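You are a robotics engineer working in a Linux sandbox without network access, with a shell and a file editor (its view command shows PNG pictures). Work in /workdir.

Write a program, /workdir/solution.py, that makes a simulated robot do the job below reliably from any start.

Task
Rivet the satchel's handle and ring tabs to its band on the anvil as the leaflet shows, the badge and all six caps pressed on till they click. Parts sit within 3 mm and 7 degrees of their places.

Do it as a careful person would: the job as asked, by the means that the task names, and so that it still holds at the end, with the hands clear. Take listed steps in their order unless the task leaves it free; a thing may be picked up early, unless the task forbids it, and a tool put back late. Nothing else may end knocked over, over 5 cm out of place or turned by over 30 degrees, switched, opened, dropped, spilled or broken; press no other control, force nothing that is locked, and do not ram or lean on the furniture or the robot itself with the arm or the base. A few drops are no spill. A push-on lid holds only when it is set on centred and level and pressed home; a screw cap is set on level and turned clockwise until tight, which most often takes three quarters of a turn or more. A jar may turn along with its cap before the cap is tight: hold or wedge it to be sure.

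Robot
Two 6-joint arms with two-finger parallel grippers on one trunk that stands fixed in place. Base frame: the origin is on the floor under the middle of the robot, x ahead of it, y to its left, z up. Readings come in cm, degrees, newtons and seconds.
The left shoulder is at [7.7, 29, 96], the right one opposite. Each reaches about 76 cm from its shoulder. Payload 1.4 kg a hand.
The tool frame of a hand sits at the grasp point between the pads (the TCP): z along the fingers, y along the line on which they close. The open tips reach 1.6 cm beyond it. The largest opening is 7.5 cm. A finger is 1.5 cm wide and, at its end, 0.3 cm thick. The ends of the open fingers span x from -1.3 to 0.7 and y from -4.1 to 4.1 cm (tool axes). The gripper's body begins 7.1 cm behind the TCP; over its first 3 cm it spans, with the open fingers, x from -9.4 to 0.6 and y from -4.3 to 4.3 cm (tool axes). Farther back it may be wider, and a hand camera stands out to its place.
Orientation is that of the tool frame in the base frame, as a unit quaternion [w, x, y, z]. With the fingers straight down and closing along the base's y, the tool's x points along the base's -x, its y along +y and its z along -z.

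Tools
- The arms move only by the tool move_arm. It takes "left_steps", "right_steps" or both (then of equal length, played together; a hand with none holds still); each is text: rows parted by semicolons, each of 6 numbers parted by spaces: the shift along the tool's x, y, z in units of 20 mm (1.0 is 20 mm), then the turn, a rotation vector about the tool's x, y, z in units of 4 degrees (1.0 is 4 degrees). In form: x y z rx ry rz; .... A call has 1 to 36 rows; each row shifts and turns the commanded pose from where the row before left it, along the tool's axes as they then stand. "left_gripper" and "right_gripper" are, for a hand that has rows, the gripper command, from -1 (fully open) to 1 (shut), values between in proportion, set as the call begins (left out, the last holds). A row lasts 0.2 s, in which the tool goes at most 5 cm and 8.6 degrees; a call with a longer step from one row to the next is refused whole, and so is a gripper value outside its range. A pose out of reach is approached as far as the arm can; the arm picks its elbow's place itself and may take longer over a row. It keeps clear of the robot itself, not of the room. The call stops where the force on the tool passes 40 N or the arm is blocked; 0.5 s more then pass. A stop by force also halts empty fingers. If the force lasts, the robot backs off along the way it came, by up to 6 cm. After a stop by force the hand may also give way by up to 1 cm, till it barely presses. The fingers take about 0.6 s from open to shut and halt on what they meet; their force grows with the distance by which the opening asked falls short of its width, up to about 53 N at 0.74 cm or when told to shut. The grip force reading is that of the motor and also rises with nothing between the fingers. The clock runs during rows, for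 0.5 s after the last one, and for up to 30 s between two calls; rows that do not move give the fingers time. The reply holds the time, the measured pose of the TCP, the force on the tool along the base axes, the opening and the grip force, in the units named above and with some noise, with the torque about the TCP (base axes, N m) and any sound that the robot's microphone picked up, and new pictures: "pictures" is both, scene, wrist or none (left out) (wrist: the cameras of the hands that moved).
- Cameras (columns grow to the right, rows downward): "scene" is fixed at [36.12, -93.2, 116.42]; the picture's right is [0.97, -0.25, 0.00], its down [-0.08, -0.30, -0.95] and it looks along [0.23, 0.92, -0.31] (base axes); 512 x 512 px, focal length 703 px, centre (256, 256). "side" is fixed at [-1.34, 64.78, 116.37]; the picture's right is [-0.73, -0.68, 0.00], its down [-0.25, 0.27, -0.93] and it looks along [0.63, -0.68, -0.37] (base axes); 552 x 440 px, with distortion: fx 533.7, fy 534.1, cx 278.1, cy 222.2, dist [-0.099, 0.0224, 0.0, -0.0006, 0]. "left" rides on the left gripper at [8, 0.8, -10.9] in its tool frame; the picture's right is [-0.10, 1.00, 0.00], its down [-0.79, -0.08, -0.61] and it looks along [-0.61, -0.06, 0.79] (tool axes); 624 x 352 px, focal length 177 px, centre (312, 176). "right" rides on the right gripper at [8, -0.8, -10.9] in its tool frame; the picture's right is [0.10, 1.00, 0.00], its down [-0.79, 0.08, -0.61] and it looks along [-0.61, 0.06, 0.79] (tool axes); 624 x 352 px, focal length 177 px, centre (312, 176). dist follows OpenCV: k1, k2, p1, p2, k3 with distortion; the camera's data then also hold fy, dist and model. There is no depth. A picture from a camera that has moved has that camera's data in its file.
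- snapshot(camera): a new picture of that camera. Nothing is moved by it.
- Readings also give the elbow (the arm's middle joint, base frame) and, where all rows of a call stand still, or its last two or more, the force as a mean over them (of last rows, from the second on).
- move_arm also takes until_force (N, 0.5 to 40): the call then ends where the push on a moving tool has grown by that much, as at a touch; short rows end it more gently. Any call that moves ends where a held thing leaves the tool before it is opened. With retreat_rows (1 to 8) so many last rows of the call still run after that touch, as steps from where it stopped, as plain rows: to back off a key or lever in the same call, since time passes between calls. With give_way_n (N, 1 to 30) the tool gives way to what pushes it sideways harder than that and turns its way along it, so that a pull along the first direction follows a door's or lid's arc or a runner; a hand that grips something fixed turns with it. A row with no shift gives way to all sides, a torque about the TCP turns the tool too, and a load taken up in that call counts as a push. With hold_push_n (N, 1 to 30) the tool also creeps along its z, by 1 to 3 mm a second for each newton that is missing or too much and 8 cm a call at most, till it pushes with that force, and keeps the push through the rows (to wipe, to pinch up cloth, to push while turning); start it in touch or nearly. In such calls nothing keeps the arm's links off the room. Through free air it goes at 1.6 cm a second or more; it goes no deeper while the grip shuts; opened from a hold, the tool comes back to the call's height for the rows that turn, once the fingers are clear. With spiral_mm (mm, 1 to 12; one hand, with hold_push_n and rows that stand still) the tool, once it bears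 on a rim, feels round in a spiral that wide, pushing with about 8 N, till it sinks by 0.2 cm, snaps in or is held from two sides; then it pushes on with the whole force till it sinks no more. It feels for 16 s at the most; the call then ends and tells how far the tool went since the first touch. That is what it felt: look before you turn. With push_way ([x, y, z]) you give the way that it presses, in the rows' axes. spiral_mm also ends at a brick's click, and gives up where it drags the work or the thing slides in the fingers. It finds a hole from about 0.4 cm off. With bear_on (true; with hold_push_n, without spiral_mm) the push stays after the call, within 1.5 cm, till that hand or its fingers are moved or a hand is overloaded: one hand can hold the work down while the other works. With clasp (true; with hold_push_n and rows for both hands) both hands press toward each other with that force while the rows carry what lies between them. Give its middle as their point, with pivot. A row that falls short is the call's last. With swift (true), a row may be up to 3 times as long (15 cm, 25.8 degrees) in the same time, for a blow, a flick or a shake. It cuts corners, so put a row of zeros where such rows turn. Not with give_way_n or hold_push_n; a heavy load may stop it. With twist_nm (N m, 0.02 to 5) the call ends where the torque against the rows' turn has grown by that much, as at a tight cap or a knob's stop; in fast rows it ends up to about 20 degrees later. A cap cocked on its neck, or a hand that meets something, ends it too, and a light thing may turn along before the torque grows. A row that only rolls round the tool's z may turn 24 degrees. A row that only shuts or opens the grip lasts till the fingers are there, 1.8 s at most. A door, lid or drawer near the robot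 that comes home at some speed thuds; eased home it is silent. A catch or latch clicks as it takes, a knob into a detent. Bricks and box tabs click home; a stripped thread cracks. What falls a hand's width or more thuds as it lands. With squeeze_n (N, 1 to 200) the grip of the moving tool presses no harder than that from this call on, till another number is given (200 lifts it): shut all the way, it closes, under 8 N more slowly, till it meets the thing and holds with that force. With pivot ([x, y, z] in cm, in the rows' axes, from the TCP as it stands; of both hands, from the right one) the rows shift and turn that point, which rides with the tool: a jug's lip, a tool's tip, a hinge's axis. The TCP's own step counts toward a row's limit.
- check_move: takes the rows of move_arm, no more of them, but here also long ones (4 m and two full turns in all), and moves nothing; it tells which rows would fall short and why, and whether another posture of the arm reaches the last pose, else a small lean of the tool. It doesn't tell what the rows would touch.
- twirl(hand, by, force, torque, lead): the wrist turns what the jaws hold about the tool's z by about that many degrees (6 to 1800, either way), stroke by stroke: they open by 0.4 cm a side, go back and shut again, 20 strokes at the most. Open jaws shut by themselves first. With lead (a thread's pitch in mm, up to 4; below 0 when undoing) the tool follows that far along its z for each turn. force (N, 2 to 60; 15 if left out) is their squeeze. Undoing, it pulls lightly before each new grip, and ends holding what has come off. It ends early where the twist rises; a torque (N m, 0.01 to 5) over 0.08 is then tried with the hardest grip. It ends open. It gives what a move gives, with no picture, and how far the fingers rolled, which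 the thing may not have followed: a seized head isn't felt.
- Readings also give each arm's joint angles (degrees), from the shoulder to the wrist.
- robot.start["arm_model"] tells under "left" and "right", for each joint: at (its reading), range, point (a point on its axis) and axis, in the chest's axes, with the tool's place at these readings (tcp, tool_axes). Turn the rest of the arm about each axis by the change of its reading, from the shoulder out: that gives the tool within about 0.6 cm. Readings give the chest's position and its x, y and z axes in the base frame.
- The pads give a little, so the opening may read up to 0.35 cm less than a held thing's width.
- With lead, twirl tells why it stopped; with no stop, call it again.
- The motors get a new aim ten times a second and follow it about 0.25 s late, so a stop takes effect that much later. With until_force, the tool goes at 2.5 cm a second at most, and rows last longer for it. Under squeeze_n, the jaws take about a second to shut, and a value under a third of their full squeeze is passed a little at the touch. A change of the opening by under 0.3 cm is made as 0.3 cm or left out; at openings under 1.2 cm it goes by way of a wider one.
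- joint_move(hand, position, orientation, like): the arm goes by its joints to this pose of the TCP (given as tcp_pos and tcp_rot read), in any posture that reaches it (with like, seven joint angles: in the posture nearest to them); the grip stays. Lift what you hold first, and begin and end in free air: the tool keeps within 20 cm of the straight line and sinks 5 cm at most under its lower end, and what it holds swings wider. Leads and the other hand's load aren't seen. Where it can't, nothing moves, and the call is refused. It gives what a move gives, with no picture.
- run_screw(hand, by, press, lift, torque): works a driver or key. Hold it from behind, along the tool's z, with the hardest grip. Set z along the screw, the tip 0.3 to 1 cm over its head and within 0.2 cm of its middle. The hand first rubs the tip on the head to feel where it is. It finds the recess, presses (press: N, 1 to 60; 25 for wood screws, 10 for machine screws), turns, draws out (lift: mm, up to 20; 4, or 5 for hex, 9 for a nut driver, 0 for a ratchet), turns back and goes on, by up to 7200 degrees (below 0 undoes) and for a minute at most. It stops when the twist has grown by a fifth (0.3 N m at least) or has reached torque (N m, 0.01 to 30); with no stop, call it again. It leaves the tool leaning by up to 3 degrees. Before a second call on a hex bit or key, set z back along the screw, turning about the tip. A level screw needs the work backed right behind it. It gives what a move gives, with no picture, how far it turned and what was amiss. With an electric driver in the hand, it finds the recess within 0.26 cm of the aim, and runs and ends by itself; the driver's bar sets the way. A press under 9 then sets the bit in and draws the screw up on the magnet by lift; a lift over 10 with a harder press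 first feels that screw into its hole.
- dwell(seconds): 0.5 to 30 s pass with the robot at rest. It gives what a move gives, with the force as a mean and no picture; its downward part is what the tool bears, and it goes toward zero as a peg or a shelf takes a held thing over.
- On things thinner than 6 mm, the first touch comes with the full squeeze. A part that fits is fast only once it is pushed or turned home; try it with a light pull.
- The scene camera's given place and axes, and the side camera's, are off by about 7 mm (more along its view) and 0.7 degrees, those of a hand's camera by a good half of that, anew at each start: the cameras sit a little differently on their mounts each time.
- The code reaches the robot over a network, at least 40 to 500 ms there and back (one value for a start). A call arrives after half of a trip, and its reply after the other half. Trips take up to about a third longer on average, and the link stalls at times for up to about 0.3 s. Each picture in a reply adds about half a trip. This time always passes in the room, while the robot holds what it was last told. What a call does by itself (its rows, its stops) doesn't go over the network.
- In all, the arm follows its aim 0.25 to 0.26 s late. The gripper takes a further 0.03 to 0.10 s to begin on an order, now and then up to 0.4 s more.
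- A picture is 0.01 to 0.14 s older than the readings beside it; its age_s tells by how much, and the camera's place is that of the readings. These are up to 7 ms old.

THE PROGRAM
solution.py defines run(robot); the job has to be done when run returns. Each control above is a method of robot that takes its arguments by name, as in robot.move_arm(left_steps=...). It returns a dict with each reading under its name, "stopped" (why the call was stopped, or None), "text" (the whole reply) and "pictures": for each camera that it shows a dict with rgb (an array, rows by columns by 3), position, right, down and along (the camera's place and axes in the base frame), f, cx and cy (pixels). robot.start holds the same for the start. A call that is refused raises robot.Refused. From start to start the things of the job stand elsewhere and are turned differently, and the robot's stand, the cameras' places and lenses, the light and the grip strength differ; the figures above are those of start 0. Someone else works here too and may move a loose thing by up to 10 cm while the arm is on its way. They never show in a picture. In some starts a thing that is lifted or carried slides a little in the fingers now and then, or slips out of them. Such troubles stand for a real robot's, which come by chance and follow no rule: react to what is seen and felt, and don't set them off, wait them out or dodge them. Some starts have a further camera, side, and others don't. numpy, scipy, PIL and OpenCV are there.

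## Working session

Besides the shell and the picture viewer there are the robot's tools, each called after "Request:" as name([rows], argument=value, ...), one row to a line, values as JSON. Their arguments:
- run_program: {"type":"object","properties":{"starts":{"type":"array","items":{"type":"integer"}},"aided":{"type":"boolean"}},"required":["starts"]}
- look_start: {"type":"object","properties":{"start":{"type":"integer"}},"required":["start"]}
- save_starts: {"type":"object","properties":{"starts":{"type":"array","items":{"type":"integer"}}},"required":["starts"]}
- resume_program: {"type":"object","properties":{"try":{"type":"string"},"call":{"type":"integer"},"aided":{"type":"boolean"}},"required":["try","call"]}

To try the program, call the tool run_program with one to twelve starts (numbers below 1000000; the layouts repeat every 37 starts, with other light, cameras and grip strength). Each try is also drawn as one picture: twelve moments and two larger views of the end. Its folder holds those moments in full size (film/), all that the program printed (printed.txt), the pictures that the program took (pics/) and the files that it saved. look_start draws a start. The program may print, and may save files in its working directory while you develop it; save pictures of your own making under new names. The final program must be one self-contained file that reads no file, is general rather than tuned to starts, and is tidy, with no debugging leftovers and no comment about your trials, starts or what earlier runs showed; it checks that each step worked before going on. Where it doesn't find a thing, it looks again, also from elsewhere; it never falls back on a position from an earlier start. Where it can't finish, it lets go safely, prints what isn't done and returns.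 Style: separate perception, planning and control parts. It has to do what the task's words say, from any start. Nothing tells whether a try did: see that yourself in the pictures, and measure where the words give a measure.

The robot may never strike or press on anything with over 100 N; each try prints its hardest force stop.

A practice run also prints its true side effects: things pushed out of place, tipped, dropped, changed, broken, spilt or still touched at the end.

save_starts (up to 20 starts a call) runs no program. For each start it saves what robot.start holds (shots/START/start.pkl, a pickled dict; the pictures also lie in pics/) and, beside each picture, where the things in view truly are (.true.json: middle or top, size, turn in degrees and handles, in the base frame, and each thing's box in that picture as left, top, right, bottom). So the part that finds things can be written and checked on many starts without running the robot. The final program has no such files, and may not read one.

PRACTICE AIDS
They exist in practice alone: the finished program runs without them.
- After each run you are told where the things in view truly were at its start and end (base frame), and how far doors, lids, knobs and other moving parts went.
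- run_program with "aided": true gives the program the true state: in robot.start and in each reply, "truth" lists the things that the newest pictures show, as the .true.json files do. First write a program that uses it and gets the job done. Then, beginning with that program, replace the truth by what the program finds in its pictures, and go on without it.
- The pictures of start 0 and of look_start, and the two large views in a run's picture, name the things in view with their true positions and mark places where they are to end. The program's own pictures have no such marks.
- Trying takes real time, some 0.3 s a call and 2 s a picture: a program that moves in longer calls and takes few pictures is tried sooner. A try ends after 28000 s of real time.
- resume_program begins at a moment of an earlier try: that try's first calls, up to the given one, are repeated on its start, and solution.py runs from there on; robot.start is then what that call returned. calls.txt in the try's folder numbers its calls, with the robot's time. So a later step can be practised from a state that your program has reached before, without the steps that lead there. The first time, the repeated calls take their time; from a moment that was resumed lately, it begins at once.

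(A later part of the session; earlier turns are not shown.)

```bash
cd /workdir && cat src/50_hands.py
```

```text
class Astray(Trouble):
    """Parts are not where, or not what, they were thought to be."""

    def __init__(self, bodies, place):
        super().__init__("a %s is not where it should be" % bodies[0].shape.name)
        self.bodies, self.place = bodies, place


class Hands:
    """Takes parts up and sets them down, with the pictures guiding the arms."""

    SQUEEZE, FIRM_SQUEEZE, TOUCH = 30, 50, 3.6  # the forces of grips and of a dab, in N
    PRESSES = (20, 25, 29, 33, 36, 39)

    def __init__(self, robot):
        self.arms = {hand: Arm(robot, hand) for hand in ("right", "left")}
        self.arm = self.arms["left"]
        self.scene = self.planner = self.watch = None
        self.held = self.transfer = self.width = None
        self.first_hold = self.hold = None  # the held part's pose in the tool frame: at first, and since it last slid

    @property
    def snaps(self):
        return sum(arm.snaps for arm in self.arms.values())

    def headroom(self):
        """The height above which the way is free, and the corners of the hand and its load."""
        floor = TABLE + 10 if self.scene is None else self.scene.top() + 2
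        load = [apply(self.held.pose, self.held.shape.corners)] if self.held else []
        return floor, np.vstack([gripper(LOOKING).corners, *load])

    def go(self, target, **options):
        self.arm.travel(target, *self.headroom(), **options)

    def park(self):
        self.go(station(self.arm.eye, *PARKED))

    def use(self, eye):
        """Makes this eye's arm the working one, and takes the other out of its way."""
        if self.arm.eye is not eye:
            self.park()
        self.arm = self.arms[eye.hand]
        return self.arm

    def can_go(self, eye, *targets):
        return self.use(eye).can_travel(targets, *self.headroom())

    def first_possible(self, transfers):
        """The first of the transfers that the robot would let its arm make, or None."""
        refused = []
        for transfer in itertools.takewhile(lambda _: len(refused) < 40, itertools.islice(transfers, 400)):
            targets = np.array([transfer.start, transfer.goal]) @ transfer.grasp.fingers
            if all(eye is not transfer.eye or abs(targets - other)[:, :3, :3].max() > 0.2
                   or abs(targets - other).max() > 3 for eye, other in refused):
                if self.can_go(transfer.eye, *targets):
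                    return transfer
                refused.append((transfer.eye, targets))
        return None

    def tour(self):
        """Views of the whole table from well above it."""
        views = []
        for arm in self.arms.values():
            self.use(arm.eye)
            for stop in TOUR:
                self.go(station(arm.eye, *stop), rest=4, opening=7.5, look=True)
                views.append(arm.view())
        return views

    def see(self, trust=1.0):
        view = self.watch.add(self.arm.view())
        self.arm.drift = self.arm.drift + trust * (view.slack - self.arm.drift)
        keep(view, self)  #D
        return view

    def visit(self, target, unsure=(), **options):
        """Goes to the target and has a first look from there."""
        self.go(target, look=True, **options)
        self.watch = Watch(self.scene, unsure)
        return self.see()

    def look_round(self, place, count, unsure=(), along=0 * Z):
        """Up to so many near views of a place, from different sides, or else along a direction."""
        views, self.watch = [], Watch(self.scene, unsure)
        for _ in range(count):
            options = heapq.merge(*(self.planner.view_poses(arm.eye, place, unsure, views, along, 3 * (arm is not self.arm))
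                                    for arm in self.arms.values()), key=lambda option: option[0])
            for _, eye, target in itertools.islice(options, 30):
                if self.can_go(eye, target):
                    self.go(target, opening=LOOKING, look=True)
                    views.append(self.see())
                    break
        return views

    def approach(self, body, transfer):
        """Brings the open fingers round a part."""
        arm, grasp = self.use(transfer.eye), transfer.grasp
        body.pose = transfer.start

        def above(height):
            return shifted(body.pose @ grasp.fingers, height * Z)

        def gap():
            return clearance(gripper(round(grasp.opening, 1)), above(0), self.scene.standing(body))

        planned_gap = gap()
        views = [self.visit(above(3), [body], opening=grasp.opening)]
        refind(body, views, self.scene.bodies())
        print(' seen', twist_between(transfer.start, body.pose), body.fits, TR(arm, body))  #D
        if belies(views[0], body, self.scene.bodies(), 7 if body.shape.radius < 5 else -1):
            raise Astray([body], transfer.start[:3, 3])
        arm.reach(above(2), 1)
        arm.reach(above(1.2), 0.6, look=True)
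        views.append(self.see())
        refine(body, views, self.scene.bodies(), (2, 1.5))
        if gap() < min(0.05, planned_gap - 0.08):
            raise Trouble("there is no room for the fingers at the %s" % body.shape.name)
        arm.reach(above(0.5), 0.5)
        arm.reach(above(0), 0.4)
        miss = arm.settle(above(0), 0.12)
        print(' at grasp err', twist_between(above(0), arm.fingers), arm.force)  #D
        if miss > 0.5:
            raise Astray([body], body.place)

    def pick(self, body, transfer):
        self.approach(body, transfer)
        self.shut_on(body, transfer.grasp)
        self.transfer = transfer
        self.arm.lift(2.5)
        self.check_grip()

    def swivel(self, body, transfer):
        """Turns a part that is fast at its origin until it is turned as the transfer's goal is."""
        self.approach(body, transfer)
        arm, start = self.arm, body.pose
        turn = twist_between(start, transfer.goal)[5]
        arm.grip(0, self.SQUEEZE)
        print('  swivel', turn, arm.opening)  #D
        fingers = inverse(start) @ arm.fingers
        for share in (0.5, 1):
            arm.reach(start @ pose(turn=share * turn * Z) @ fingers, rest=3)
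            print('  turned', twist_between(start @ fingers, arm.fingers), arm.force, TR(arm, body))  #D
        arm.grip(transfer.grasp.opening)

    def shut_on(self, body, grasp):
        """Shuts the fingers on a part and finds how it sits between them."""
        arm = self.arm
        squeeze = self.FIRM_SQUEEZE if body.shape is HANDLE else self.SQUEEZE
        arm.grip(0, squeeze, look=True)
        if body.shape is POST and arm.opening > grasp.width + 0.3:  # on the head instead of the shaft
            print(' shut on head', arm.opening)  #D
            arm.grip(grasp.opening)
            arm.lift(0.7)
            arm.grip(0, squeeze, look=True)
        print(' shut w %.2f of %.2f' % (arm.opening, grasp.width), said(arm))  #D
        view, stood = self.see(), body.pose
        held = inverse(view.fingers) @ stood
        body.pose, body.holder = shifted(held, -apply(held, grasp.point_in_part)[1] * Y), arm.eye
        track_shutting(body, view, self.scene.bodies())
        print('  in hand', twist_between(held, body.pose), 'w', self.arm.opening, terr(self.arm, body, view))  #D
        if not 0.75 * grasp.width - 0.1 < arm.opening < grasp.width + 0.3 or belies(view, body, self.scene.bodies(), 40):
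            body.pose, body.holder = stood, None
            arm.grip(grasp.opening)
            raise Astray([body], body.place)
        if body in self.scene.loose:
            body.berth = stood
        self.held, self.first_hold, self.hold, self.width = body, body.pose, body.pose, arm.opening

    def check_grip(self):
        """Makes sure that the part is still between the fingers."""
        if self.arm.opening < 0.5 * self.width:
            body, self.held = self.held, None
            print('LOST', body.shape.name, self.arm.opening, self.arm.fingers[:3, 3], said(self.arm), TR(self.arm, body))  #D
            raise Astray([body], self.arm.fingers[:3, 3])

    def check_hold(self, view):
        """Finds how the part sits between the fingers now."""
        self.check_grip()
        body = self.held
        body.pose = self.hold
        track(body, view, self.scene.bodies(), self.first_hold)
        print('  in hand', body.fits, twist_between(self.hold, body.pose), 'w', self.arm.opening, terr(self.arm, body, view))  #D
        if norm(apply(body.pose, body.shape.outermost) - apply(self.hold, body.shape.outermost)).max() > 0.15:
            self.hold = body.pose

    def carrying(self, goal):
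        """The pose of the fingers that brings the held part to the goal."""
        body, transfer = self.held, self.transfer
        fingers = goal @ inverse(body.pose)
        if body.shape in ROUND:
            spin = turn_of(transfer.goal @ transfer.grasp.fingers @ inverse(fingers)) @ goal[:3, 2]
            fingers = goal @ pose(turn=spin * Z) @ inverse(body.pose)
        return fingers

    def carry(self, aside=0 * Z):
        """Brings the held part to well above its goal."""
        self.check_hold(self.visit(self.carrying(shifted(self.transfer.goal, 3 * Z + aside))))

    def come_down(self, goal, height):
        """Brings the held part down to this height over goal() in short steps, learning the arm's lag."""
        for step, extra in enumerate((1.0, 0.6, 0.3, 0.0)):
            self.arm.reach(self.carrying(shifted(goal(), (height + extra) * Z)), max(1 / (step + 1), 0.4), look=step == 2)
            if step == 2:
                self.check_hold(self.see())

    def dab(self, goal, gain, sink=0.0):
        """Sets the held part down lightly at the goal, or as much lower as it may sink, and learns
        this share of the miss; tells whether the part came to rest there. A post or cap hides its
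        place, so only the other parts are looked at."""
        arm, target, look = self.arm, self.carrying(goal), self.held.shape not in ROUND
        bearing = apply(goal, self.transfer.grasp.point_in_part * (self.held.shape.radius > 5))
        smooth = arm.touch(shifted(target, -sink * Z), bearing, self.TOUCH - 4.5 * sink, 0.3 + sink, look=look)
        self.check_grip()
        miss = twist_between(target, arm.fingers)
        arm.allow_for(gain * miss * smooth)
        if not smooth:
            print('   KICK', said(arm))  #D
            arm.lift(2.5)
            return False
        if look:
            self.watch = Watch(self.scene)
            self.check_hold(self.see(0.5))
        print('   dab', miss[:3], 'seen', twist_between(goal, (VV[-1] if look else arm).fingers @ self.held.pose), 'h %.2f' % self.height(), arm.force.round(1), *said(arm))  #D
        return norm(miss[:2]) < 0.6

    def seen_pose(self):
        """The pose of the held part in the latest picture."""
        return outer_frame(self.watch.views[-1], self.held)

    def height(self):
        """How high the held part is by the joints' readings alone, which tell small changes best."""
        return apply(self.arm.eye.fingers(self.arm.joints), self.hold[:3, 3])[2]

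    def count_level(self, level):
        """Counts the held part as slid along the line of sight until it is at this height; a picture
        tells least how far off it is."""
        fingers, body = self.arm.fingers, self.held
        rise = level - apply(fingers, body.place)[2]
        ray = unit(apply(fingers, body.place) - (fingers @ inverse(self.arm.eye.grip))[:3, 3])
        shift = ray * np.clip(rise, -0.6, 0.6) * ray[2] / (ray[2] ** 2 + 0.17)
        self.hold = body.pose = shifted(body.pose, (*shift[:2], rise) @ fingers[:3, :3])
        print('   levelled', shift, terr(self.arm, self.held, VV[-1]))  #D

    def offsets(self, goal, points):
        """How far these points of the held part are from their places at the goal."""
        return apply(self.arm.fingers @ self.held.pose, points) - apply(goal, points)

    def feel_round(self, entry, ends, sink, has_entered, tried):
        """Dabs round entry() some times, and notes where; tells whether the held part has entered."""
        for attempt in range(8):
            if not self.dab(shifted(entry(), likeliest(tried)), max(0.25, 0.6 / (1 + 0.5 * attempt)), sink):
                break
            if has_entered():
                print('  DABS', self.held.shape.name, self.arm.hand, self.offsets(entry(), ends)[0], len(tried) + 1)  #D
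                return True
            tried.append(max(self.offsets(entry(), ends), key=norm))
            print('    tried', tried[-1])  #D
        return False

    def thread(self, entry, ends):
        """Feels for the posts' tips at entry() until these ends of the held part are well over them."""
        def has_entered():
            print('    ends', self.offsets(entry(), ends).ravel())  #D
            if ends.any() and norm(twist_between(self.first_hold, self.hold)[3:]) > 12:
                raise Trouble("the %s has turned between the fingers" % self.held.shape.name)
            return self.offsets(entry(), ends)[:, 2].max() < -0.25

        tried = []
        for _ in range(4):
            self.come_down(entry, 0.4)
            if self.feel_round(entry, ends, 0.45, has_entered, tried):
                return
        raise Trouble("the %s does not go over its posts" % self.held.shape.name)

    def insert(self, entry, ends, depth, enough):
        """Feels for entry(), a hole of this depth, until the held part sinks by enough. If the hole
        is shallow or is not found at once, a dab beside it tells how high the part stands when it has missed."""
        def has_entered():
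            misses.append(self.height())
            aside = norm((self.seen_pose() - entry())[:2, 3]) if self.held.shape is BADGE else 0
            return enough < np.median(misses[:-1]) - misses[-1] < 2 * depth and aside < 0.13

        place, shallow = entry()[:3, 3], depth < 0.3
        outward = unit((place - self.arm.kinematics.base) * [1, 1, 0])
        beside = (0.45 if shallow else 0.35) * outward * (1 if outward @ (self.scene.anvil.place - place) > 0.5 else -1)
        # A post comes down a little beyond where it is seen, the more so the more the hand is tilted.
        beyond = (0.06 * outward + 0.17 * self.arm.fingers[:3, 2] * [1, 1, 0]) * (self.held.shape is POST)
        tried = []
        for probing in (shallow, True, True, True):
            self.come_down(lambda: shifted(entry(), beside * probing), 0.4)
            if probing and not self.dab(shifted(entry(), beside), 0.6):
                continue
            if shallow:
                self.count_level(place[2])
            misses = [self.height() + (0 if probing else place[2] - 0.08 - apply(self.arm.fingers, self.held.place)[2])]
            if self.feel_round(lambda: shifted(entry(), -beyond), ends, depth + 0.05, has_entered, tried):
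                return
        raise Trouble("the %s does not go into its place" % self.held.shape.name)

    def press_held(self):
        """Presses the held part on where it stands, harder each time, until it snaps."""
        arm = self.arm
        target = arm.fingers
        for force in self.PRESSES:
            snapped = arm.press(target, apply(target, self.held.place), force)
            moved = twist_between(target, arm.fingers)
            if snapped or arm.reply["stopped"] or norm(moved[:3]) > 0.5:
                break
        print('  SNAPHELD', self.held.shape.name, snapped, force, 'tilt %.0f' % angle_between(target[:3, 2], -Z), 'r %.0f' % norm((target[:3, 3] - arm.kinematics.base)[:2]), 'w', arm.opening, moved)  #D
        if not snapped and arm.opening > 0.5 * self.width:
            raise Trouble("the %s does not snap on" % self.held.shape.name)

    def let_go(self):
        arm, body = self.arm, self.held
        body.pose, body.holder, self.held = arm.fingers @ body.pose, None, None
        arm.reach(shifted(arm.fingers, 0.25 * Z))  # friction holds the hand still; it only stops leaning
        arm.grip(self.width + 0.9)
        arm.lift(3)

    def set_down(self):
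        """Lets the held part go at its goal, where that needs no fitting."""
        body, goal = self.held, self.transfer.goal
        self.come_down(lambda: goal, 0.1)
        self.arm.settle(self.carrying(shifted(goal, 0.05 * Z)), 0.4, 0.06, 4)
        self.let_go()
        body.pose = levelled(body.pose, goal)

    def press_home(self, body):
        """Presses on a part with the fingertips, harder each time; tells whether it has snapped."""
        push = self.first_possible(self.planner.transfers(body.pose, [body.pose], pushes_on(body.shape),
                                                          self.scene.standing(body)))
        if push is None:
            raise Trouble("no hand gets at the %s" % body.shape.name)
        arm = self.arm
        print('PUSH', plan_text(body, push), 'r %.0f' % norm((body.place - arm.kinematics.base)[:2]))  #D

        def above(height):
            return shifted(push.goal @ push.grasp.fingers, body.place - push.goal[:3, 3] + height * Z)

        self.visit(above(2.5), opening=0.35, squeeze_n=200)
        for step, height in enumerate((1.6, 1.1, 0.7)):
            arm.reach(above(height), 1 / (step + 1), look=step == 1)
            if step == 1:
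                self.see()
        top = body.place + body.shape.corners[:, 2].max() * Z
        for _ in range(6):
            arm.touch(above(0), top, self.TOUCH)
            error = twist_between(above(0), arm.fingers)
            print('   on top', error[:3], arm.force, arm.opening)  #D
            if norm(error[:2]) < 0.15:
                break
            arm.allow_for(0.5 * error)
        if norm(error[:3]) > 0.45 or arm.opening > 0.8:
            raise Trouble("the fingertips do not get onto the %s" % body.shape.name)
        target = shifted(above(0), error[:3])
        for force in self.PRESSES:
            snapped = arm.press(target, top, force)
            if snapped or arm.reply["stopped"] or norm(twist_between(target, arm.fingers)[:3]) > 0.35:
                break
        print('  SNAP', body.shape.name, snapped, force)  #D
        arm.lift(2.5)
        return snapped
```

```bash
cd /workdir && cat src/40_arm.py src/30_plan.py
```

```text
# =============================================================================================
# Control
# =============================================================================================


class Arm:
    """Moves one arm. Targets are true poses of the fingers; aims are poses as the motors read them."""

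    COMPLIANCE = np.array([0.65, 0.65, 0.67, 4.9, 4.7, 4.7])  # degrees per N m
    BACKLASH = np.array([0.11, 0, 0, 0, 0, 0])  # of the joints that no weight holds to one side

    def __init__(self, robot, hand):
        self.robot, self.hand = robot, hand
        self.eye = Eye(hand, robot.start)
        self.kinematics = self.eye.kinematics
        self.drift = np.zeros(6)  # the slack of the joints in the latest picture
        self.joints = self.kinematics.joints(read_tool(robot.start, hand))
        self.snaps = 0
        self.note(robot.start)
        self.aim = self.kinematics.tool(self.joints)
        self.lead = np.eye(4)  # from the aim, as it is counted here, to what the motors are really told

    def note(self, reply):
        self.reply = reply
        motors = self.kinematics.joints(read_tool(reply, self.hand))
        self.eye.lash = np.clip(self.joints - motors, -self.BACKLASH, self.BACKLASH)
        self.joints = motors + self.eye.lash
        self.opening = reply[self.hand + "_grip_width"]
        self.force = np.array(reply.get(self.hand + "_mean force", reply[self.hand + "_ft_force"]))
        self.snaps += any(line.startswith("heard") and ("snap" in line or "click" in line)
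                          for line in reply.get("text", "").splitlines())

    @property
    def fingers(self):
        return self.eye.fingers(self.joints + self.drift)

    def command(self, target):
        """The aim at which an arm without friction would have its fingers at the target."""
        return self.kinematics.tool(self.eye.joints_for(target) - self.drift)

    def row(self, aim):
        """The row that takes the aim there, rounded as the robot rounds it."""
        step = inverse(self.aim) @ aim
        shift, turn = step[:3, 3].round(2), turn_of(step).round(2)
        if max(norm(shift), norm(turn)) < 0.025:
            return "0 0 0 0 0 0"
        self.aim = self.aim @ pose(shift, turn)
        return " ".join("%g" % value for value in np.r_[shift / 2, turn / 4])

    def play(self, aims, rest=2, opening=None, look=False, **options):
        """Plays the aims, one a row, and rests for some rows; tells whether all were played."""
        aims = [*aims, *[aims[-1] if aims else self.aim] * rest]
        if opening is not None:
            options[self.hand + "_gripper"] = float(np.clip(1 - opening / 3.75, -1, 1))
        for first in range(0, len(aims), 36):
            if look and first + 36 >= len(aims):
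                options["pictures"] = "wrist"
            start = self.aim
            options[self.hand + "_steps"] = ";".join(self.row(aim) for aim in aims[first:first + 36])
            try:
                self.note(self.robot.move_arm(**options))
            except self.robot.Refused as refusal:
                self.aim = start
                raise Trouble("a move was refused: %s" % refusal)
            if self.reply["stopped"] or "out of reach" in self.reply["text"]:
                self.aim = self.kinematics.tool(self.joints)
                if self.reply["stopped"]:  # the motors are now told just this pose
                    self.aim = inverse(self.lead) @ self.aim
                return False
        return True

    def recount(self, twist):
        """Counts the aim as lying elsewhere by this twist, so that later moves end less far by it."""
        aim = nudged(self.aim, twist)
        self.lead, self.aim = self.lead @ self.aim @ inverse(aim), aim

    def follow(self, gain):
        """Counts the aim as being nearer to where the arm is, so that later moves make up for its lag."""
        self.recount(gain * twist_between(self.aim, self.kinematics.tool(self.joints)))

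    def line(self, start, end, pace=1.0):
        """Aims that lead from start to end in a straight line; pace is in cm a row."""
        twist = twist_between(start, end)
        count = int(max(norm(twist[:3]) / pace, norm(twist[3:]) / 7.5)) + 1
        return [nudged(start, twist * (k + 1) / count) for k in range(count)]

    def raised(self, aim, floor, corners):
        """The aim lifted until these corners of the tool frame are above the floor, drawn in if
        that is out of reach, and kept off the trunk."""
        lowest = apply(self.eye.fingers(self.kinematics.joints(aim)), corners)[:, 2].min()
        aim = shifted(aim, max(floor - lowest, 0) * Z)
        inward = unit((self.kinematics.base - aim[:3, 3]) * [1, 1, 0])
        for _ in range(40):
            if self.kinematics.joints(aim)[2] < 30:
                aim = shifted(aim, 0.25 * inward)
            elif self.kinematics.trunk_gap(aim) < 2:
                aim = shifted(aim, (0.25, 0, 0.15))
            else:
                break
        return aim

    def route(self, start, end, floor, corners):
        """Aims that lead up, across with all joints turning evenly, and down."""
        twist = twist_between(start, end)
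        if norm(twist[:2]) < 1.5 and norm(twist[3:]) < 8:
            return self.line(start, end)
        first, last = self.kinematics.joints(start), self.kinematics.joints(end)
        count = int(max(norm(twist[:3]) / 3, norm(twist[3:]) / 6, abs(last - first).max() / 6)) + 2
        across = [self.raised(self.kinematics.tool(joints), floor, corners) for joints in np.linspace(first, last, count)]
        aims = self.line(start, across[0], 2.0) + across[:1]
        for aim in across[1:] + across[-1:]:
            aims += self.line(aims[-1], aim, 4.5)
        return aims + self.line(aims[-1], end, 1.5)

    def travel(self, target, floor, corners, **options):
        """Goes to the target by way of the floor; the fingers open or shut only once they are up there."""
        up = self.raised(self.aim, floor, corners)
        if abs(options.get("opening", self.opening) - self.opening) > 0.5 and up[2, 3] > self.aim[2, 3] + 1:
            self.play(self.line(self.aim, up, 2.0), rest=0)
        if not self.play(self.route(self.aim, self.command(target), floor, corners), **options):
            print('TRAVEL', said(self))  #D
            raise Trouble("the %s arm was stopped on its way" % self.hand)

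    def can_travel(self, targets, floor, corners):
        """Whether the robot would let the arm travel to these targets, one after the other."""
        start, rows = self.aim, []
        for target in targets:
            aims = self.route(self.aim, self.command(target), floor, corners)
            rows += [self.row(aims[k]) for k in np.unique(np.linspace(0, len(aims) - 1, 14).round().astype(int))]
        self.aim = start
        text = self.robot.check_move(**{self.hand + "_steps": ";".join(rows)})["text"]
        if "short" in text: print('  refused', self.hand, text[:150])  #D
        return "short" not in text

    def reach(self, target, gain=0.0, pace=0.5, **options):
        """Goes straight to the target, making up for this share of the present lag."""
        self.follow(gain)
        return self.play(self.line(self.aim, self.command(target), pace), **options)

    def settle(self, target, across, height=0.08, tries=8):
        """Shifts about until the fingertips are near their place at the target, or meet something;
        returns how far they are from there."""
        for attempt in range(tries + 1):
            error = apply(self.fingers, FINGER_END * Z) - apply(target, FINGER_END * Z)
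            slack = 1 + 0.1 * attempt
            near = norm(error[:2]) < across * slack and abs(error[2]) < height * slack
            if near or attempt == tries or norm(self.force) > 7:
                return norm(error)
            self.reach(target, 0.5)

    def lift(self, height):
        """Goes up, and also forward if the trunk is in the way."""
        if not self.play(self.line(self.aim, shifted(self.aim, height * Z), 0.5)) and "body" in self.reply["text"]:
            self.play(self.line(self.aim, shifted(self.aim, (5, 0, height)), 0.5))

    def grip(self, opening, squeeze=200, **options):
        """Shuts or opens the fingers and gives them time."""
        self.play([], rest=8 if opening == 0 else 4, opening=opening, squeeze_n=squeeze, **options)

    def pushing(self, target, point, force):
        """The aim at which the fingers stay at the target while they push down on a point."""
        joints = self.eye.joints_for(target) - self.drift
        _, axes, pivots = self.kinematics.chain(joints)
        torques = np.cross(axes, point - self.eye.errors[16:] - pivots) @ (-0.01 * force * Z)
        return self.kinematics.tool(joints + self.COMPLIANCE * torques)

    def touch(self, target, point, force, clear=0.3, **options):
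        """Hops onto the target and leans lightly on a point there. The aim hops much higher than
        the fingers do, as friction holds them back both ways. Tells whether that went smoothly."""
        top, above, down = (self.command(shifted(target, height * Z)) for height in (clear + 1.1, clear, 0))
        rise = shifted(self.aim, max(top[2, 3] - self.aim[2, 3], 0) * Z)
        return self.play([*self.line(self.aim, rise, 0.8), *self.line(rise, top, 0.5), *self.line(top, above, 0.6),
                          *self.line(above, down, 0.2), *self.line(down, self.pushing(target, point, force), 0.3)],
                         **options)

    def press(self, target, point, force):
        """Leans on a point, pushes briefly with this force and eases off; tells whether it snapped."""
        snaps, aims = self.snaps, [self.aim]
        for each in (*np.arange(3, min(force, 20), 3), force, force, force / 2, force / 4, 2):
            aims += self.line(aims[-1], self.pushing(target, point, each), 3.5)
        self.play(aims[1:], squeeze_n=200)
        print('   press', force, self.fingers[:3, 3] - target[:3, 3], self.force, said(self))  #D
        return self.snaps > snaps

    def allow_for(self, error):
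        """Makes later moves end less far by this twist, as far as it is level and small."""
        limits = np.array([0.2, 0.2, 0, 0, 0, 0.6])
        self.recount(np.clip(error, -limits, limits))

    def view(self):
        if self.hand not in self.reply["pictures"]:
            self.play([], rest=1, look=True)
        return View(self.eye, self.reply)


# =============================================================================================
# Planning
# =============================================================================================

TIP_CORNERS = np.array([-0.52, 0.7])  # the x of the two corners of a finger's tip
ALL_ROUND = range(0, 360, 15)
PRESSING_TILT = 12  # puts the wrist above the fingertips, so that it does not kick aside when a part gives

# The places from which the right hand surveys the table, each with its yaw, tilt and lean; the
# left hand takes their mirror images.
TOUR = [((30, -20, 96), 20, 0, 0), ((40, -10, 92), 10, 0, 0), ((48, -13, 89), 20, 14, 0), ((42, -10, 87), 70, 5, 0),
        ((43, -28, 88), 75, 5, 0), ((36, -18, 90), 30, 0, 24), ((36, -16, 89), 20, 0, -24), ((38, -17, 88), -45, 0, 0),
        ((26, -12, 88), 0, -8, 0), ((28, -30, 88), -10, 0, 0)]
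PARKED = ((24, -42, 98), -20, 0, 0)


def station(eye, place, yaw, tilt, lean):
    """A pose that is given for the right hand, for this eye's hand."""
    side = eye.kinematics.sign
    return pointing(np.multiply(place, (1, side, 1)), yaw * side, tilt, lean * side)


class Slot:
    """The place of one part: along the anvil, above its top, and the slots on whose parts it is
    centred. The badge and the caps stand proud of their places until they are pressed."""

    def __init__(self, shape, along, height, yaws, anchors=()):
        self.shape, self.along, self.yaws, self.anchors = shape, along, yaws, anchors
        self.proud = {BADGE: 0.14, CAP: 0.15}.get(shape, 0)
        self.height = height + self.proud
        self.ends = np.outer((-1, 1), X) * {STRIP: 12.1, BAND: 12.1, HANDLE: 9.6, BADGE: 1.1}.get(shape, 0)
        self.part, self.done = None, False

    def __str__(self):
        return "the %s at %.1f cm from the anvil's middle" % (self.shape.name, self.along)

    def goals(self, scene):
        return [scene.on_anvil(self.along, self.height, yaw) for yaw in self.yaws]

    def home(self, scene, near):
        """The goal that is turned most like a given pose, centred on the anchors as they stand."""
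        goal = max(self.goals(scene), key=lambda goal: goal[:3, 0] @ near[:3, 0])
        if not self.anchors:
            return goal
        offsets = np.array([slot.part.place - scene.on_anvil(slot.along)[:3, 3] for slot in self.anchors])
        levers = np.array([slot.along - self.along for slot in self.anchors])
        turn = np.degrees(levers @ offsets @ scene.anvil.pose[:3, 1] / max(levers @ levers, 1))
        return nudged(goal, np.r_[offsets.mean(0)[:2], 0, 0, 0, turn])


def leaflet_steps():
    """The slots in the order of the leaflet; those of one list are checked together."""
    posts = [Slot(POST, along, -DIMPLE_DEPTH, ALL_ROUND) for along in POST_PLACES]
    on_band = STRIP_THICKNESS + BAND_THICKNESS
    band = Slot(BAND, 0, STRIP_THICKNESS, (0, 180), posts)
    singles = [Slot(STRIP, 0, 0, (0, 180), posts), band, Slot(BADGE, 0, on_band, (0, 180), [band]),
               Slot(TAB, POST_PLACES[5], on_band, [0], posts[5:]), Slot(TAB, POST_PLACES[0], on_band, [180], posts[:1]),
               Slot(HANDLE, 0, on_band, (0, 180), posts[1:5]),
               *(Slot(CAP, post.along, on_band + FOOT_THICKNESS, ALL_ROUND, [post]) for post in [posts[5], *posts[:5]])]
    return [posts[:2:-1], posts[:3], *([slot] for slot in singles)]


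class Grasp:
    """A pose of the fingers on a part, the width that they hold, and how far they open for it."""

    def __init__(self, fingers, width, opening, cost=0.0):
        self.fingers, self.width, self.opening, self.cost = fingers, width, opening, cost
        self.point_in_part = apply(fingers, FINGER_END * Z)


def pinch(point, yaw, tilt, pad_x, pad_height=0.0, lean=0.0):
    """The pose of fingers that have this point of their pads at the given point."""
    return pointing(point, yaw, tilt, lean) @ pose((-pad_x, 0, pad_height - FINGER_END))


def corner_drop(pad_x, tilt):
    """How far the lowest corner of tilted fingertips is below this point of their ends."""
    return np.max((TIP_CORNERS - pad_x) * np.sin(np.radians(tilt)))


def pinch_down_to(level, along, yaw, tilt, lean=0.0, pad_x=None):
    """The pose of fingers whose lowest corner is on this level, beside the given x."""
    pad_x = np.interp(tilt, (-15, 5, 35, 50), (0.0, 0.35, 0.35, 0.6)) if pad_x is None else pad_x
    return pinch((along, 0, level + corner_drop(pad_x, tilt)), yaw, tilt, pad_x, 0, lean)


def tilt_cost(tilt, best=5):
    return ((tilt - best) / 30) ** 2 + max(tilt - 45, -20 - tilt, 0) / 3
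< truncated lines 286-325 >
...small part; unless other turns are given, at the ends of its axle."""
    axle, height, width = AXLES[body.shape]
    middle = apply(body.pose, height * Z)
    rise = min(middle[2] - max(apply(body.pose, body.shape.corners)[:, 2].min(), TABLE) - 0.12, 0.48)
    grasps = []
    for turn, tilt in itertools.product(turns, range(-33, 52, 6)):
        pad_x = np.interp(tilt, (-27, 45), (0.05, 0.3))
        pad_height = (rise - corner_drop(pad_x, tilt)) / np.cos(np.radians(tilt))
        fingers = pinch(middle, heading(body.pose[:3, :3] @ axle) + turn, tilt, pad_x, pad_height)
        grasps.append(Grasp(inverse(body.pose) @ fingers, width, width + 1.1, (wrap(turn, 90) / 15) ** 2))
    return grasps


@functools.cache
def pushes_on(shape):
    """The ways to set the fingertips on the top of a part."""
    top = shape.corners[:, 2].max() * Z
    return [Grasp(pinch(top, yaw, tilt, 0.6), 0.3, 0.3, ((tilt - PRESSING_TILT) / 5) ** 2)
            for yaw in ALL_ROUND for tilt in range(6, 49, 3)]


def clearance(shape, placed, obstacles):
    """The least gap between a shape at a pose and the obstacles, up to 1.5 cm."""
    edges = apply(placed, shape.edges)
    gap = 1.5
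    for body in obstacles:
        near = edges[norm(edges - apply(body.pose, body.shape.middle)) < body.shape.radius + 1.5]
        if len(near):
            gap = min(gap, body.shape.distance(apply(inverse(body.pose), near)),
                      shape.distance(apply(inverse(placed) @ body.pose, body.shape.edges)))
    return gap


def clearance_above(shape, placed, obstacles):
    """As clearance, also on the way down to that pose."""
    return min(clearance(shape, shifted(placed, rise * Z), obstacles) for rise in (0, 1.3, 3))


def crowding_at(fingers, opening, obstacles):
    """The cost of bringing the fingers down to a pose among obstacles. They may end close above
    what the part lies on, but need room at their sides."""
    hand = gripper(round(opening, 1))
    last = clearance(hand, fingers, obstacles)
    if last < -0.15:
        return np.inf
    beside = min(clearance(hand, shifted(fingers, rise * Z), obstacles) for rise in (0.5, 1.5, 3))
    cost = 12 * max(1 - beside / 0.65, 0) ** 2 + 3 * max(1 - last / 0.3, 0) ** 2 + 20 * (min(last, beside) < 0.02)
    return cost if beside > -0.15 else np.inf


def likeliest(tried):
    """Where a hole most likely is, from where it seemed to be, after dabs at these offsets have missed it."""
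    offsets = prism(list(itertools.product(np.linspace(-0.4, 0.4, 41), repeat=2)), 0)
    odds = (1 + (norm(offsets) / 0.12) ** 2) ** -2
    for offset in tried:
        odds *= 1 - 0.7 * np.exp(-(norm((offsets - offset)[:, :2]) / 0.085) ** 2)
    return offsets[odds.argmax()]


class Transfer:
    """One carry of a part: the hand, its grasp, and the poses at which it takes and leaves the part."""

    def __init__(self, eye, grasp, start, goal, cost, crowding):
        self.eye, self.grasp, self.start, self.goal = eye, grasp, start, goal
        self.cost, self.crowding = cost + crowding, crowding  # in all, and of the obstacles at the goal


class Planner:
    """Chooses hands, grasps, stopovers and viewpoints that suit the arms and keep clear of things."""

    FRONT, BACK, LEFT = -20, 19, 34  # how far the table is free, in the frame of the bench

    def __init__(self, scene, eyes):
        self.scene, self.eyes = scene, eyes
        self.mishaps = []  # the poses of the fingers at which something has gone wrong

    def bad_luck(self, fingers):
        """The cost of coming back to where something has gone wrong, turned in the same way."""
        twists = [twist_between(mishap, fingers) for mishap in self.mishaps]
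        return 4 * sum(norm(twist[:2]) < 2 and abs(twist[2]) < 4 and norm(twist[3:]) < 20 for twist in twists)

    def strain(self, eye, fingers):
        """How awkward each of these poses is for the arm; infinite where it is out of reach."""
        kinematics, corners = eye.kinematics, gripper(2.0).outermost
        heights = fingers[..., 2, :3] @ corners.T + fingers[..., 2, 3:] - TABLE
        free = np.all(heights > np.interp(FINGER_END - corners[:, 2], (0, 6), (-0.15, 0.45)), -1)
        fingers, costs = fingers[free], np.where(free, 0.0, np.inf)
        for rise in (0, 2.5):
            joints = kinematics.joints(shifted(fingers, rise * Z - eye.errors[16:])) - eye.errors[:6]
            room = kinematics.margins(joints) - [5, 5, 7, 4, 4, 4]
            tight = np.maximum(1 - room / [15, 15, 49, 15, 15, 15], 0) ** 2 @ [1, 1, 3.8, 1, 1, 1]
            folded = np.sum(np.maximum((joints[:, [0, 2]] - [60, 135]) / 12, 0) ** 2, -1)
            gap = kinematics.trunk_gap(shifted(fingers, rise * Z))
            near_trunk = 4 * np.maximum(1 - gap / 4, 0) ** 2
            costs[free] += np.where((room.min(-1) > 0) & (gap > 0.5), tight + folded + near_trunk, np.inf)
        fingers = inverse(self.scene.bench) @ fingers
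        x, y, z = np.moveaxis(fingers[:, :3, :3] @ corners.T + fingers[:, :3, 3:], 1, 0)
        costs[free] += 2 * np.maximum(x - self.BACK - 0.3 * z, 0).max(-1) + 0.2 * np.maximum(y - self.LEFT - z, 0).max(-1)
        return costs

    def strains(self, eye, places, holds, place_costs=0):
        """The strain of each hold on a part at each of these poses."""
        batches = np.array_split(np.reshape(places, (-1, 1, 4, 4)), len(places) * len(holds) // 5000 + 1)
        return np.vstack([self.strain(eye, batch @ holds) for batch in batches]) + np.reshape(place_costs, (-1, 1))

    def transfers(self, start, goals, grasps, obstacles, goal_costs=0):
        """Yields the ways to carry a part from start to one of the goals, about the best first."""
        crowdings = {}

        def crowding(fingers, opening):
            key = opening, fingers.round(2).tobytes()
            if key not in crowdings:
                crowdings[key] = crowding_at(fingers, opening, obstacles) + self.bad_luck(fingers)
            return crowdings[key]

        @functools.cache
        def blindness(eye, grasp):
            cameras = [shifted(start @ grasp.fingers @ inverse(eye.grip), rise * Z)[:3, 3] for rise in (1.2, 3)]
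            spot = apply(start, [grasp.point_in_part])
            return sum(3 * any(body.shape.hides(body.pose, camera, spot, 0.3)[0] for body in obstacles
                               if body.shape in (HANDLE, TAB, ANVIL, BADGE, BAND, STRIP)) for camera in cameras)

        options = []
        holds = np.array([grasp.fingers for grasp in grasps])
        for eye in self.eyes:
            costs = self.strain(eye, start @ holds) + [grasp.cost for grasp in grasps]
            usable = np.flatnonzero(np.isfinite(costs))
            costs = costs[usable] + self.strains(eye, goals, holds[usable], goal_costs)
            options += [(costs[k, j], eye, grasps[usable[j]], goals[k]) for k, j in np.argwhere(np.isfinite(costs))]
        options.sort(key=lambda option: option[0])
        waiting = []
        for cost, eye, grasp, goal in options:
            while waiting and waiting[-1].cost <= cost:
                yield waiting.pop()
            cost += crowding(start @ grasp.fingers, grasp.opening)
            at_goal = crowding(goal @ grasp.fingers, grasp.width + 0.3) if np.isfinite(cost) else np.inf
            if np.isfinite(at_goal):
                waiting.append(Transfer(eye, grasp, start, goal, cost + blindness(eye, grasp), at_goal))
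                waiting.sort(key=lambda transfer: -transfer.cost)
        yield from reversed(waiting)

    def prospects(self, starts, goals, grasps, goal_costs=0):
        """The cost of the best transfer from each of the starts, leaving obstacles aside."""
        holds = np.array([grasp.fingers for grasp in grasps])
        return np.min([(self.strains(eye, starts, holds) + [grasp.cost for grasp in grasps]
                        + self.strains(eye, goals, holds, goal_costs).min(0, initial=np.inf)).min(1)
                       for eye in self.eyes], 0)

    def free_spots(self, body, count=6):
        """Places on the bare table in front of the anvil, apart from each other, with the most room round them."""
        spots = apply(self.scene.bench, [(-x, y, 0) for x in range(6, 17, 2) for y in range(-18, 19, 2)])
        others = np.vstack([apply(other.pose, other.shape.edges) for other in self.scene.standing(body)])
        room = np.array([min(norm((others - spot)[:, :2]).min(), 6) for spot in spots]) - 0.01 * norm(spots - body.place)
        chosen = []
        for _ in range(count):
            chosen.append(spots[room.argmax()])
            room[norm(spots - chosen[-1]) < 7] = -np.inf
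        return chosen

    def rests(self, body, tilts=(0,), drops=(0,)):
        """Poses in which a part can be let go, and their costs, which grow from tilt to tilt: on the
        bare table or, for the long flat parts, across the block, where their ends can be taken again."""
        poses, costs = [], []
        blocks = [other for other in self.scene.fixtures if other.shape is BLOCK and body.shape in (STRIP, BAND)]
        others = self.scene.standing(body, *blocks)
        flats = ([block.pose @ pose((0, y, BLOCK_TOP), yaw * Z)
                  for block in blocks for y in (0, -4, 4) for yaw in (0, -15, 15, 180, 165, 195)]
                 or [pose(spot, yaw * Z) for spot in self.free_spots(body) for yaw in ALL_ROUND])
        for flat in flats:
            front = apply(inverse(self.scene.bench) @ flat, body.shape.corners)[:, 0].min()
            gap = clearance(body.shape, flat, others)
            if gap > 0.15 if blocks else gap > 1.0 and front > self.FRONT:
                for tilt, drop in itertools.product(tilts, drops):
                    turn = pose(turn=tilt * AXLES.get(body.shape, [Y])[0])
                    poses.append(flat @ shifted(turn, (drop - apply(turn, body.shape.corners)[:, 2].min()) * Z))
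                    costs.append(0.5 * tilts.index(tilt) ** 2 + 3 * drop)
        return poses, costs

    def deliveries(self, body, goals):
        """Yields the ways to carry an upright part straight to one of the goals."""
        return self.transfers(body.pose, goals, grasps_of(body.shape), self.scene.standing(body))

    def stopovers(self, body, goals):
        """Yields the ways to carry a part to a place from which it gets to one of the goals more easily."""
        rests, _ = self.rests(body)
        grasps = grasps_of(body.shape)
        return self.transfers(body.pose, rests, grasps, self.scene.standing(body), self.prospects(rests, goals, grasps))

    def returns(self, body, start, grasps):
        """Yields the ways to put a part back where it came from, or else on the bare table."""
        rests, costs = self.rests(body)
        return self.transfers(start, [body.berth, *rests], grasps, self.scene.standing(body), [-3, *costs])

    def rightings(self, body, detour_cost):
        """Yields the ways to turn a fallen small part onto its base or, if it lies on its top,
        onto its side, and the ways to lay it where that is done more easily."""
        tilt, obstacles = tilt_of(body.pose), self.scene.standing(body)
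        rests, costs = self.rests(body, (90, 96, 99, 102) if tilt > 125 else (0, 12, 24, 34), (0.05, 0.25, 0.6))
        spins = range(0, 180, 15) if tilt > 170 and body.shape is CAP else [0]
        twins = [Body(body.shape, body.pose @ pose(turn=spin * Z)) for spin in spins]
        options = [self.transfers(twin.pose, rests, fallen_grasps(twin), obstacles, costs) for twin in twins]
        layings, _ = self.rests(body, [tilt], [0.05])
        grasps = fallen_grasps(body, range(0, 360, 18) if body.shape is CAP else (-90, 90, -70, 70, -110, 110))
        detours = self.prospects(layings, rests, fallen_grasps(body), costs) + detour_cost
        return heapq.merge(*options, self.transfers(body.pose, layings, grasps, obstacles, detours), key=lambda t: t.cost)

    def access(self, body, obstacles):
        """The cost of taking an upright part up and setting it down again among these obstacles."""
        return next((transfer.cost for transfer in self.transfers(body.pose, [body.pose], grasps_of(body.shape), obstacles)),
                    np.inf)

    def needs_moving(self, body, finished):
        """Whether a tab or cap lies where the bodies of the finished work would cover it or wall it
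        in, or has fallen and so needs room all round."""
        spots = abs(apply(inverse(self.scene.anvil.pose) @ body.pose, body.shape.edges))[:, :2]
        if np.all(spots < (15.5, 3.0), 1).any() or tilt_of(body.pose) > 35:
            return True
        fixtures = self.scene.fixtures
        return body.shape is CAP and self.access(body, fixtures + finished) > max(self.access(body, fixtures) + 6, 12)

    def sweep_places(self):
        """Places from whose near views the whole table round the anvil is seen."""
        return [apply(self.scene.bench, (x, y, 0)) for x, y in (
            (-12, 22), (10, 22), (10, 8), (-12, 8), (-12, -8), (10, -8), (10, -24), (-12, -24))]

    def lookout(self, place):
        """The point over a place at which to look so that the hand keeps above whatever may be there."""
        height = 5.5 if self.scene.lacks_tall() else 1.5
        return np.r_[place[:2], max(TABLE + height, level_at(place, self.scene.supports()) + 0.5)]

    def view_poses(self, eye, place, sought, apart_from, along, extra_cost):
        """Yields poses from which a camera sees the bodies that are sought at a place closely and
        aslant, from other sides than the given views, and rather along this direction."""
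        stances = list(itertools.product(ALL_ROUND, range(-20, 51, 10), (-6, -2, 1.5, 3.5, 6), (0, 4)))
        poses = np.array([pose(place, yaw * Z) @ pointing((beyond, 0, 4.6 - 0.02 * tilt + rise), 0, tilt)
                          for yaw, tilt, beyond, rise in stances])
        cameras = poses @ inverse(eye.grip)
        sights = place - cameras[:, :3, 3]
        costs = extra_cost + self.strain(eye, poses) + (norm(sights) / 9) ** 2 + 4 * unit(sights)[:, 2] ** 2
        costs += [0.3 * max(-tilt, tilt - 40, 0) + max(-beyond, 0) for _, tilt, beyond, _ in stances]
        costs += 25 * ramp(-unit(sights)[:, 2], 0.88, 1) - 20 * unit(sights) @ along
        costs[dot(unit(sights), cameras[:, :3, 2]) < 0.82] = np.inf
        for view in apart_from:
            costs += 8 * np.maximum(unit(sights * [1, 1, 0]) @ unit((place - view.camera[:3, 3]) * [1, 1, 0]), 0) ** 2
        screens = [body for body in self.scene.standing(*sought) if body.shape not in ROUND]
        usable, obstacles = np.flatnonzero(np.isfinite(costs)), self.scene.standing()
        for probe in place + prism(circle(0.45, count=4), -0.15) if len(usable) else ():
            costs[usable] += 5 * hidden_from(probe, cameras[usable, :3, 3], screens)
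        for k in usable[np.argsort(costs[usable])]:
            if clearance_above(LOOKING_HAND, poses[k], obstacles) > 1.2:
                yield costs[k], eye, poses[k]
```

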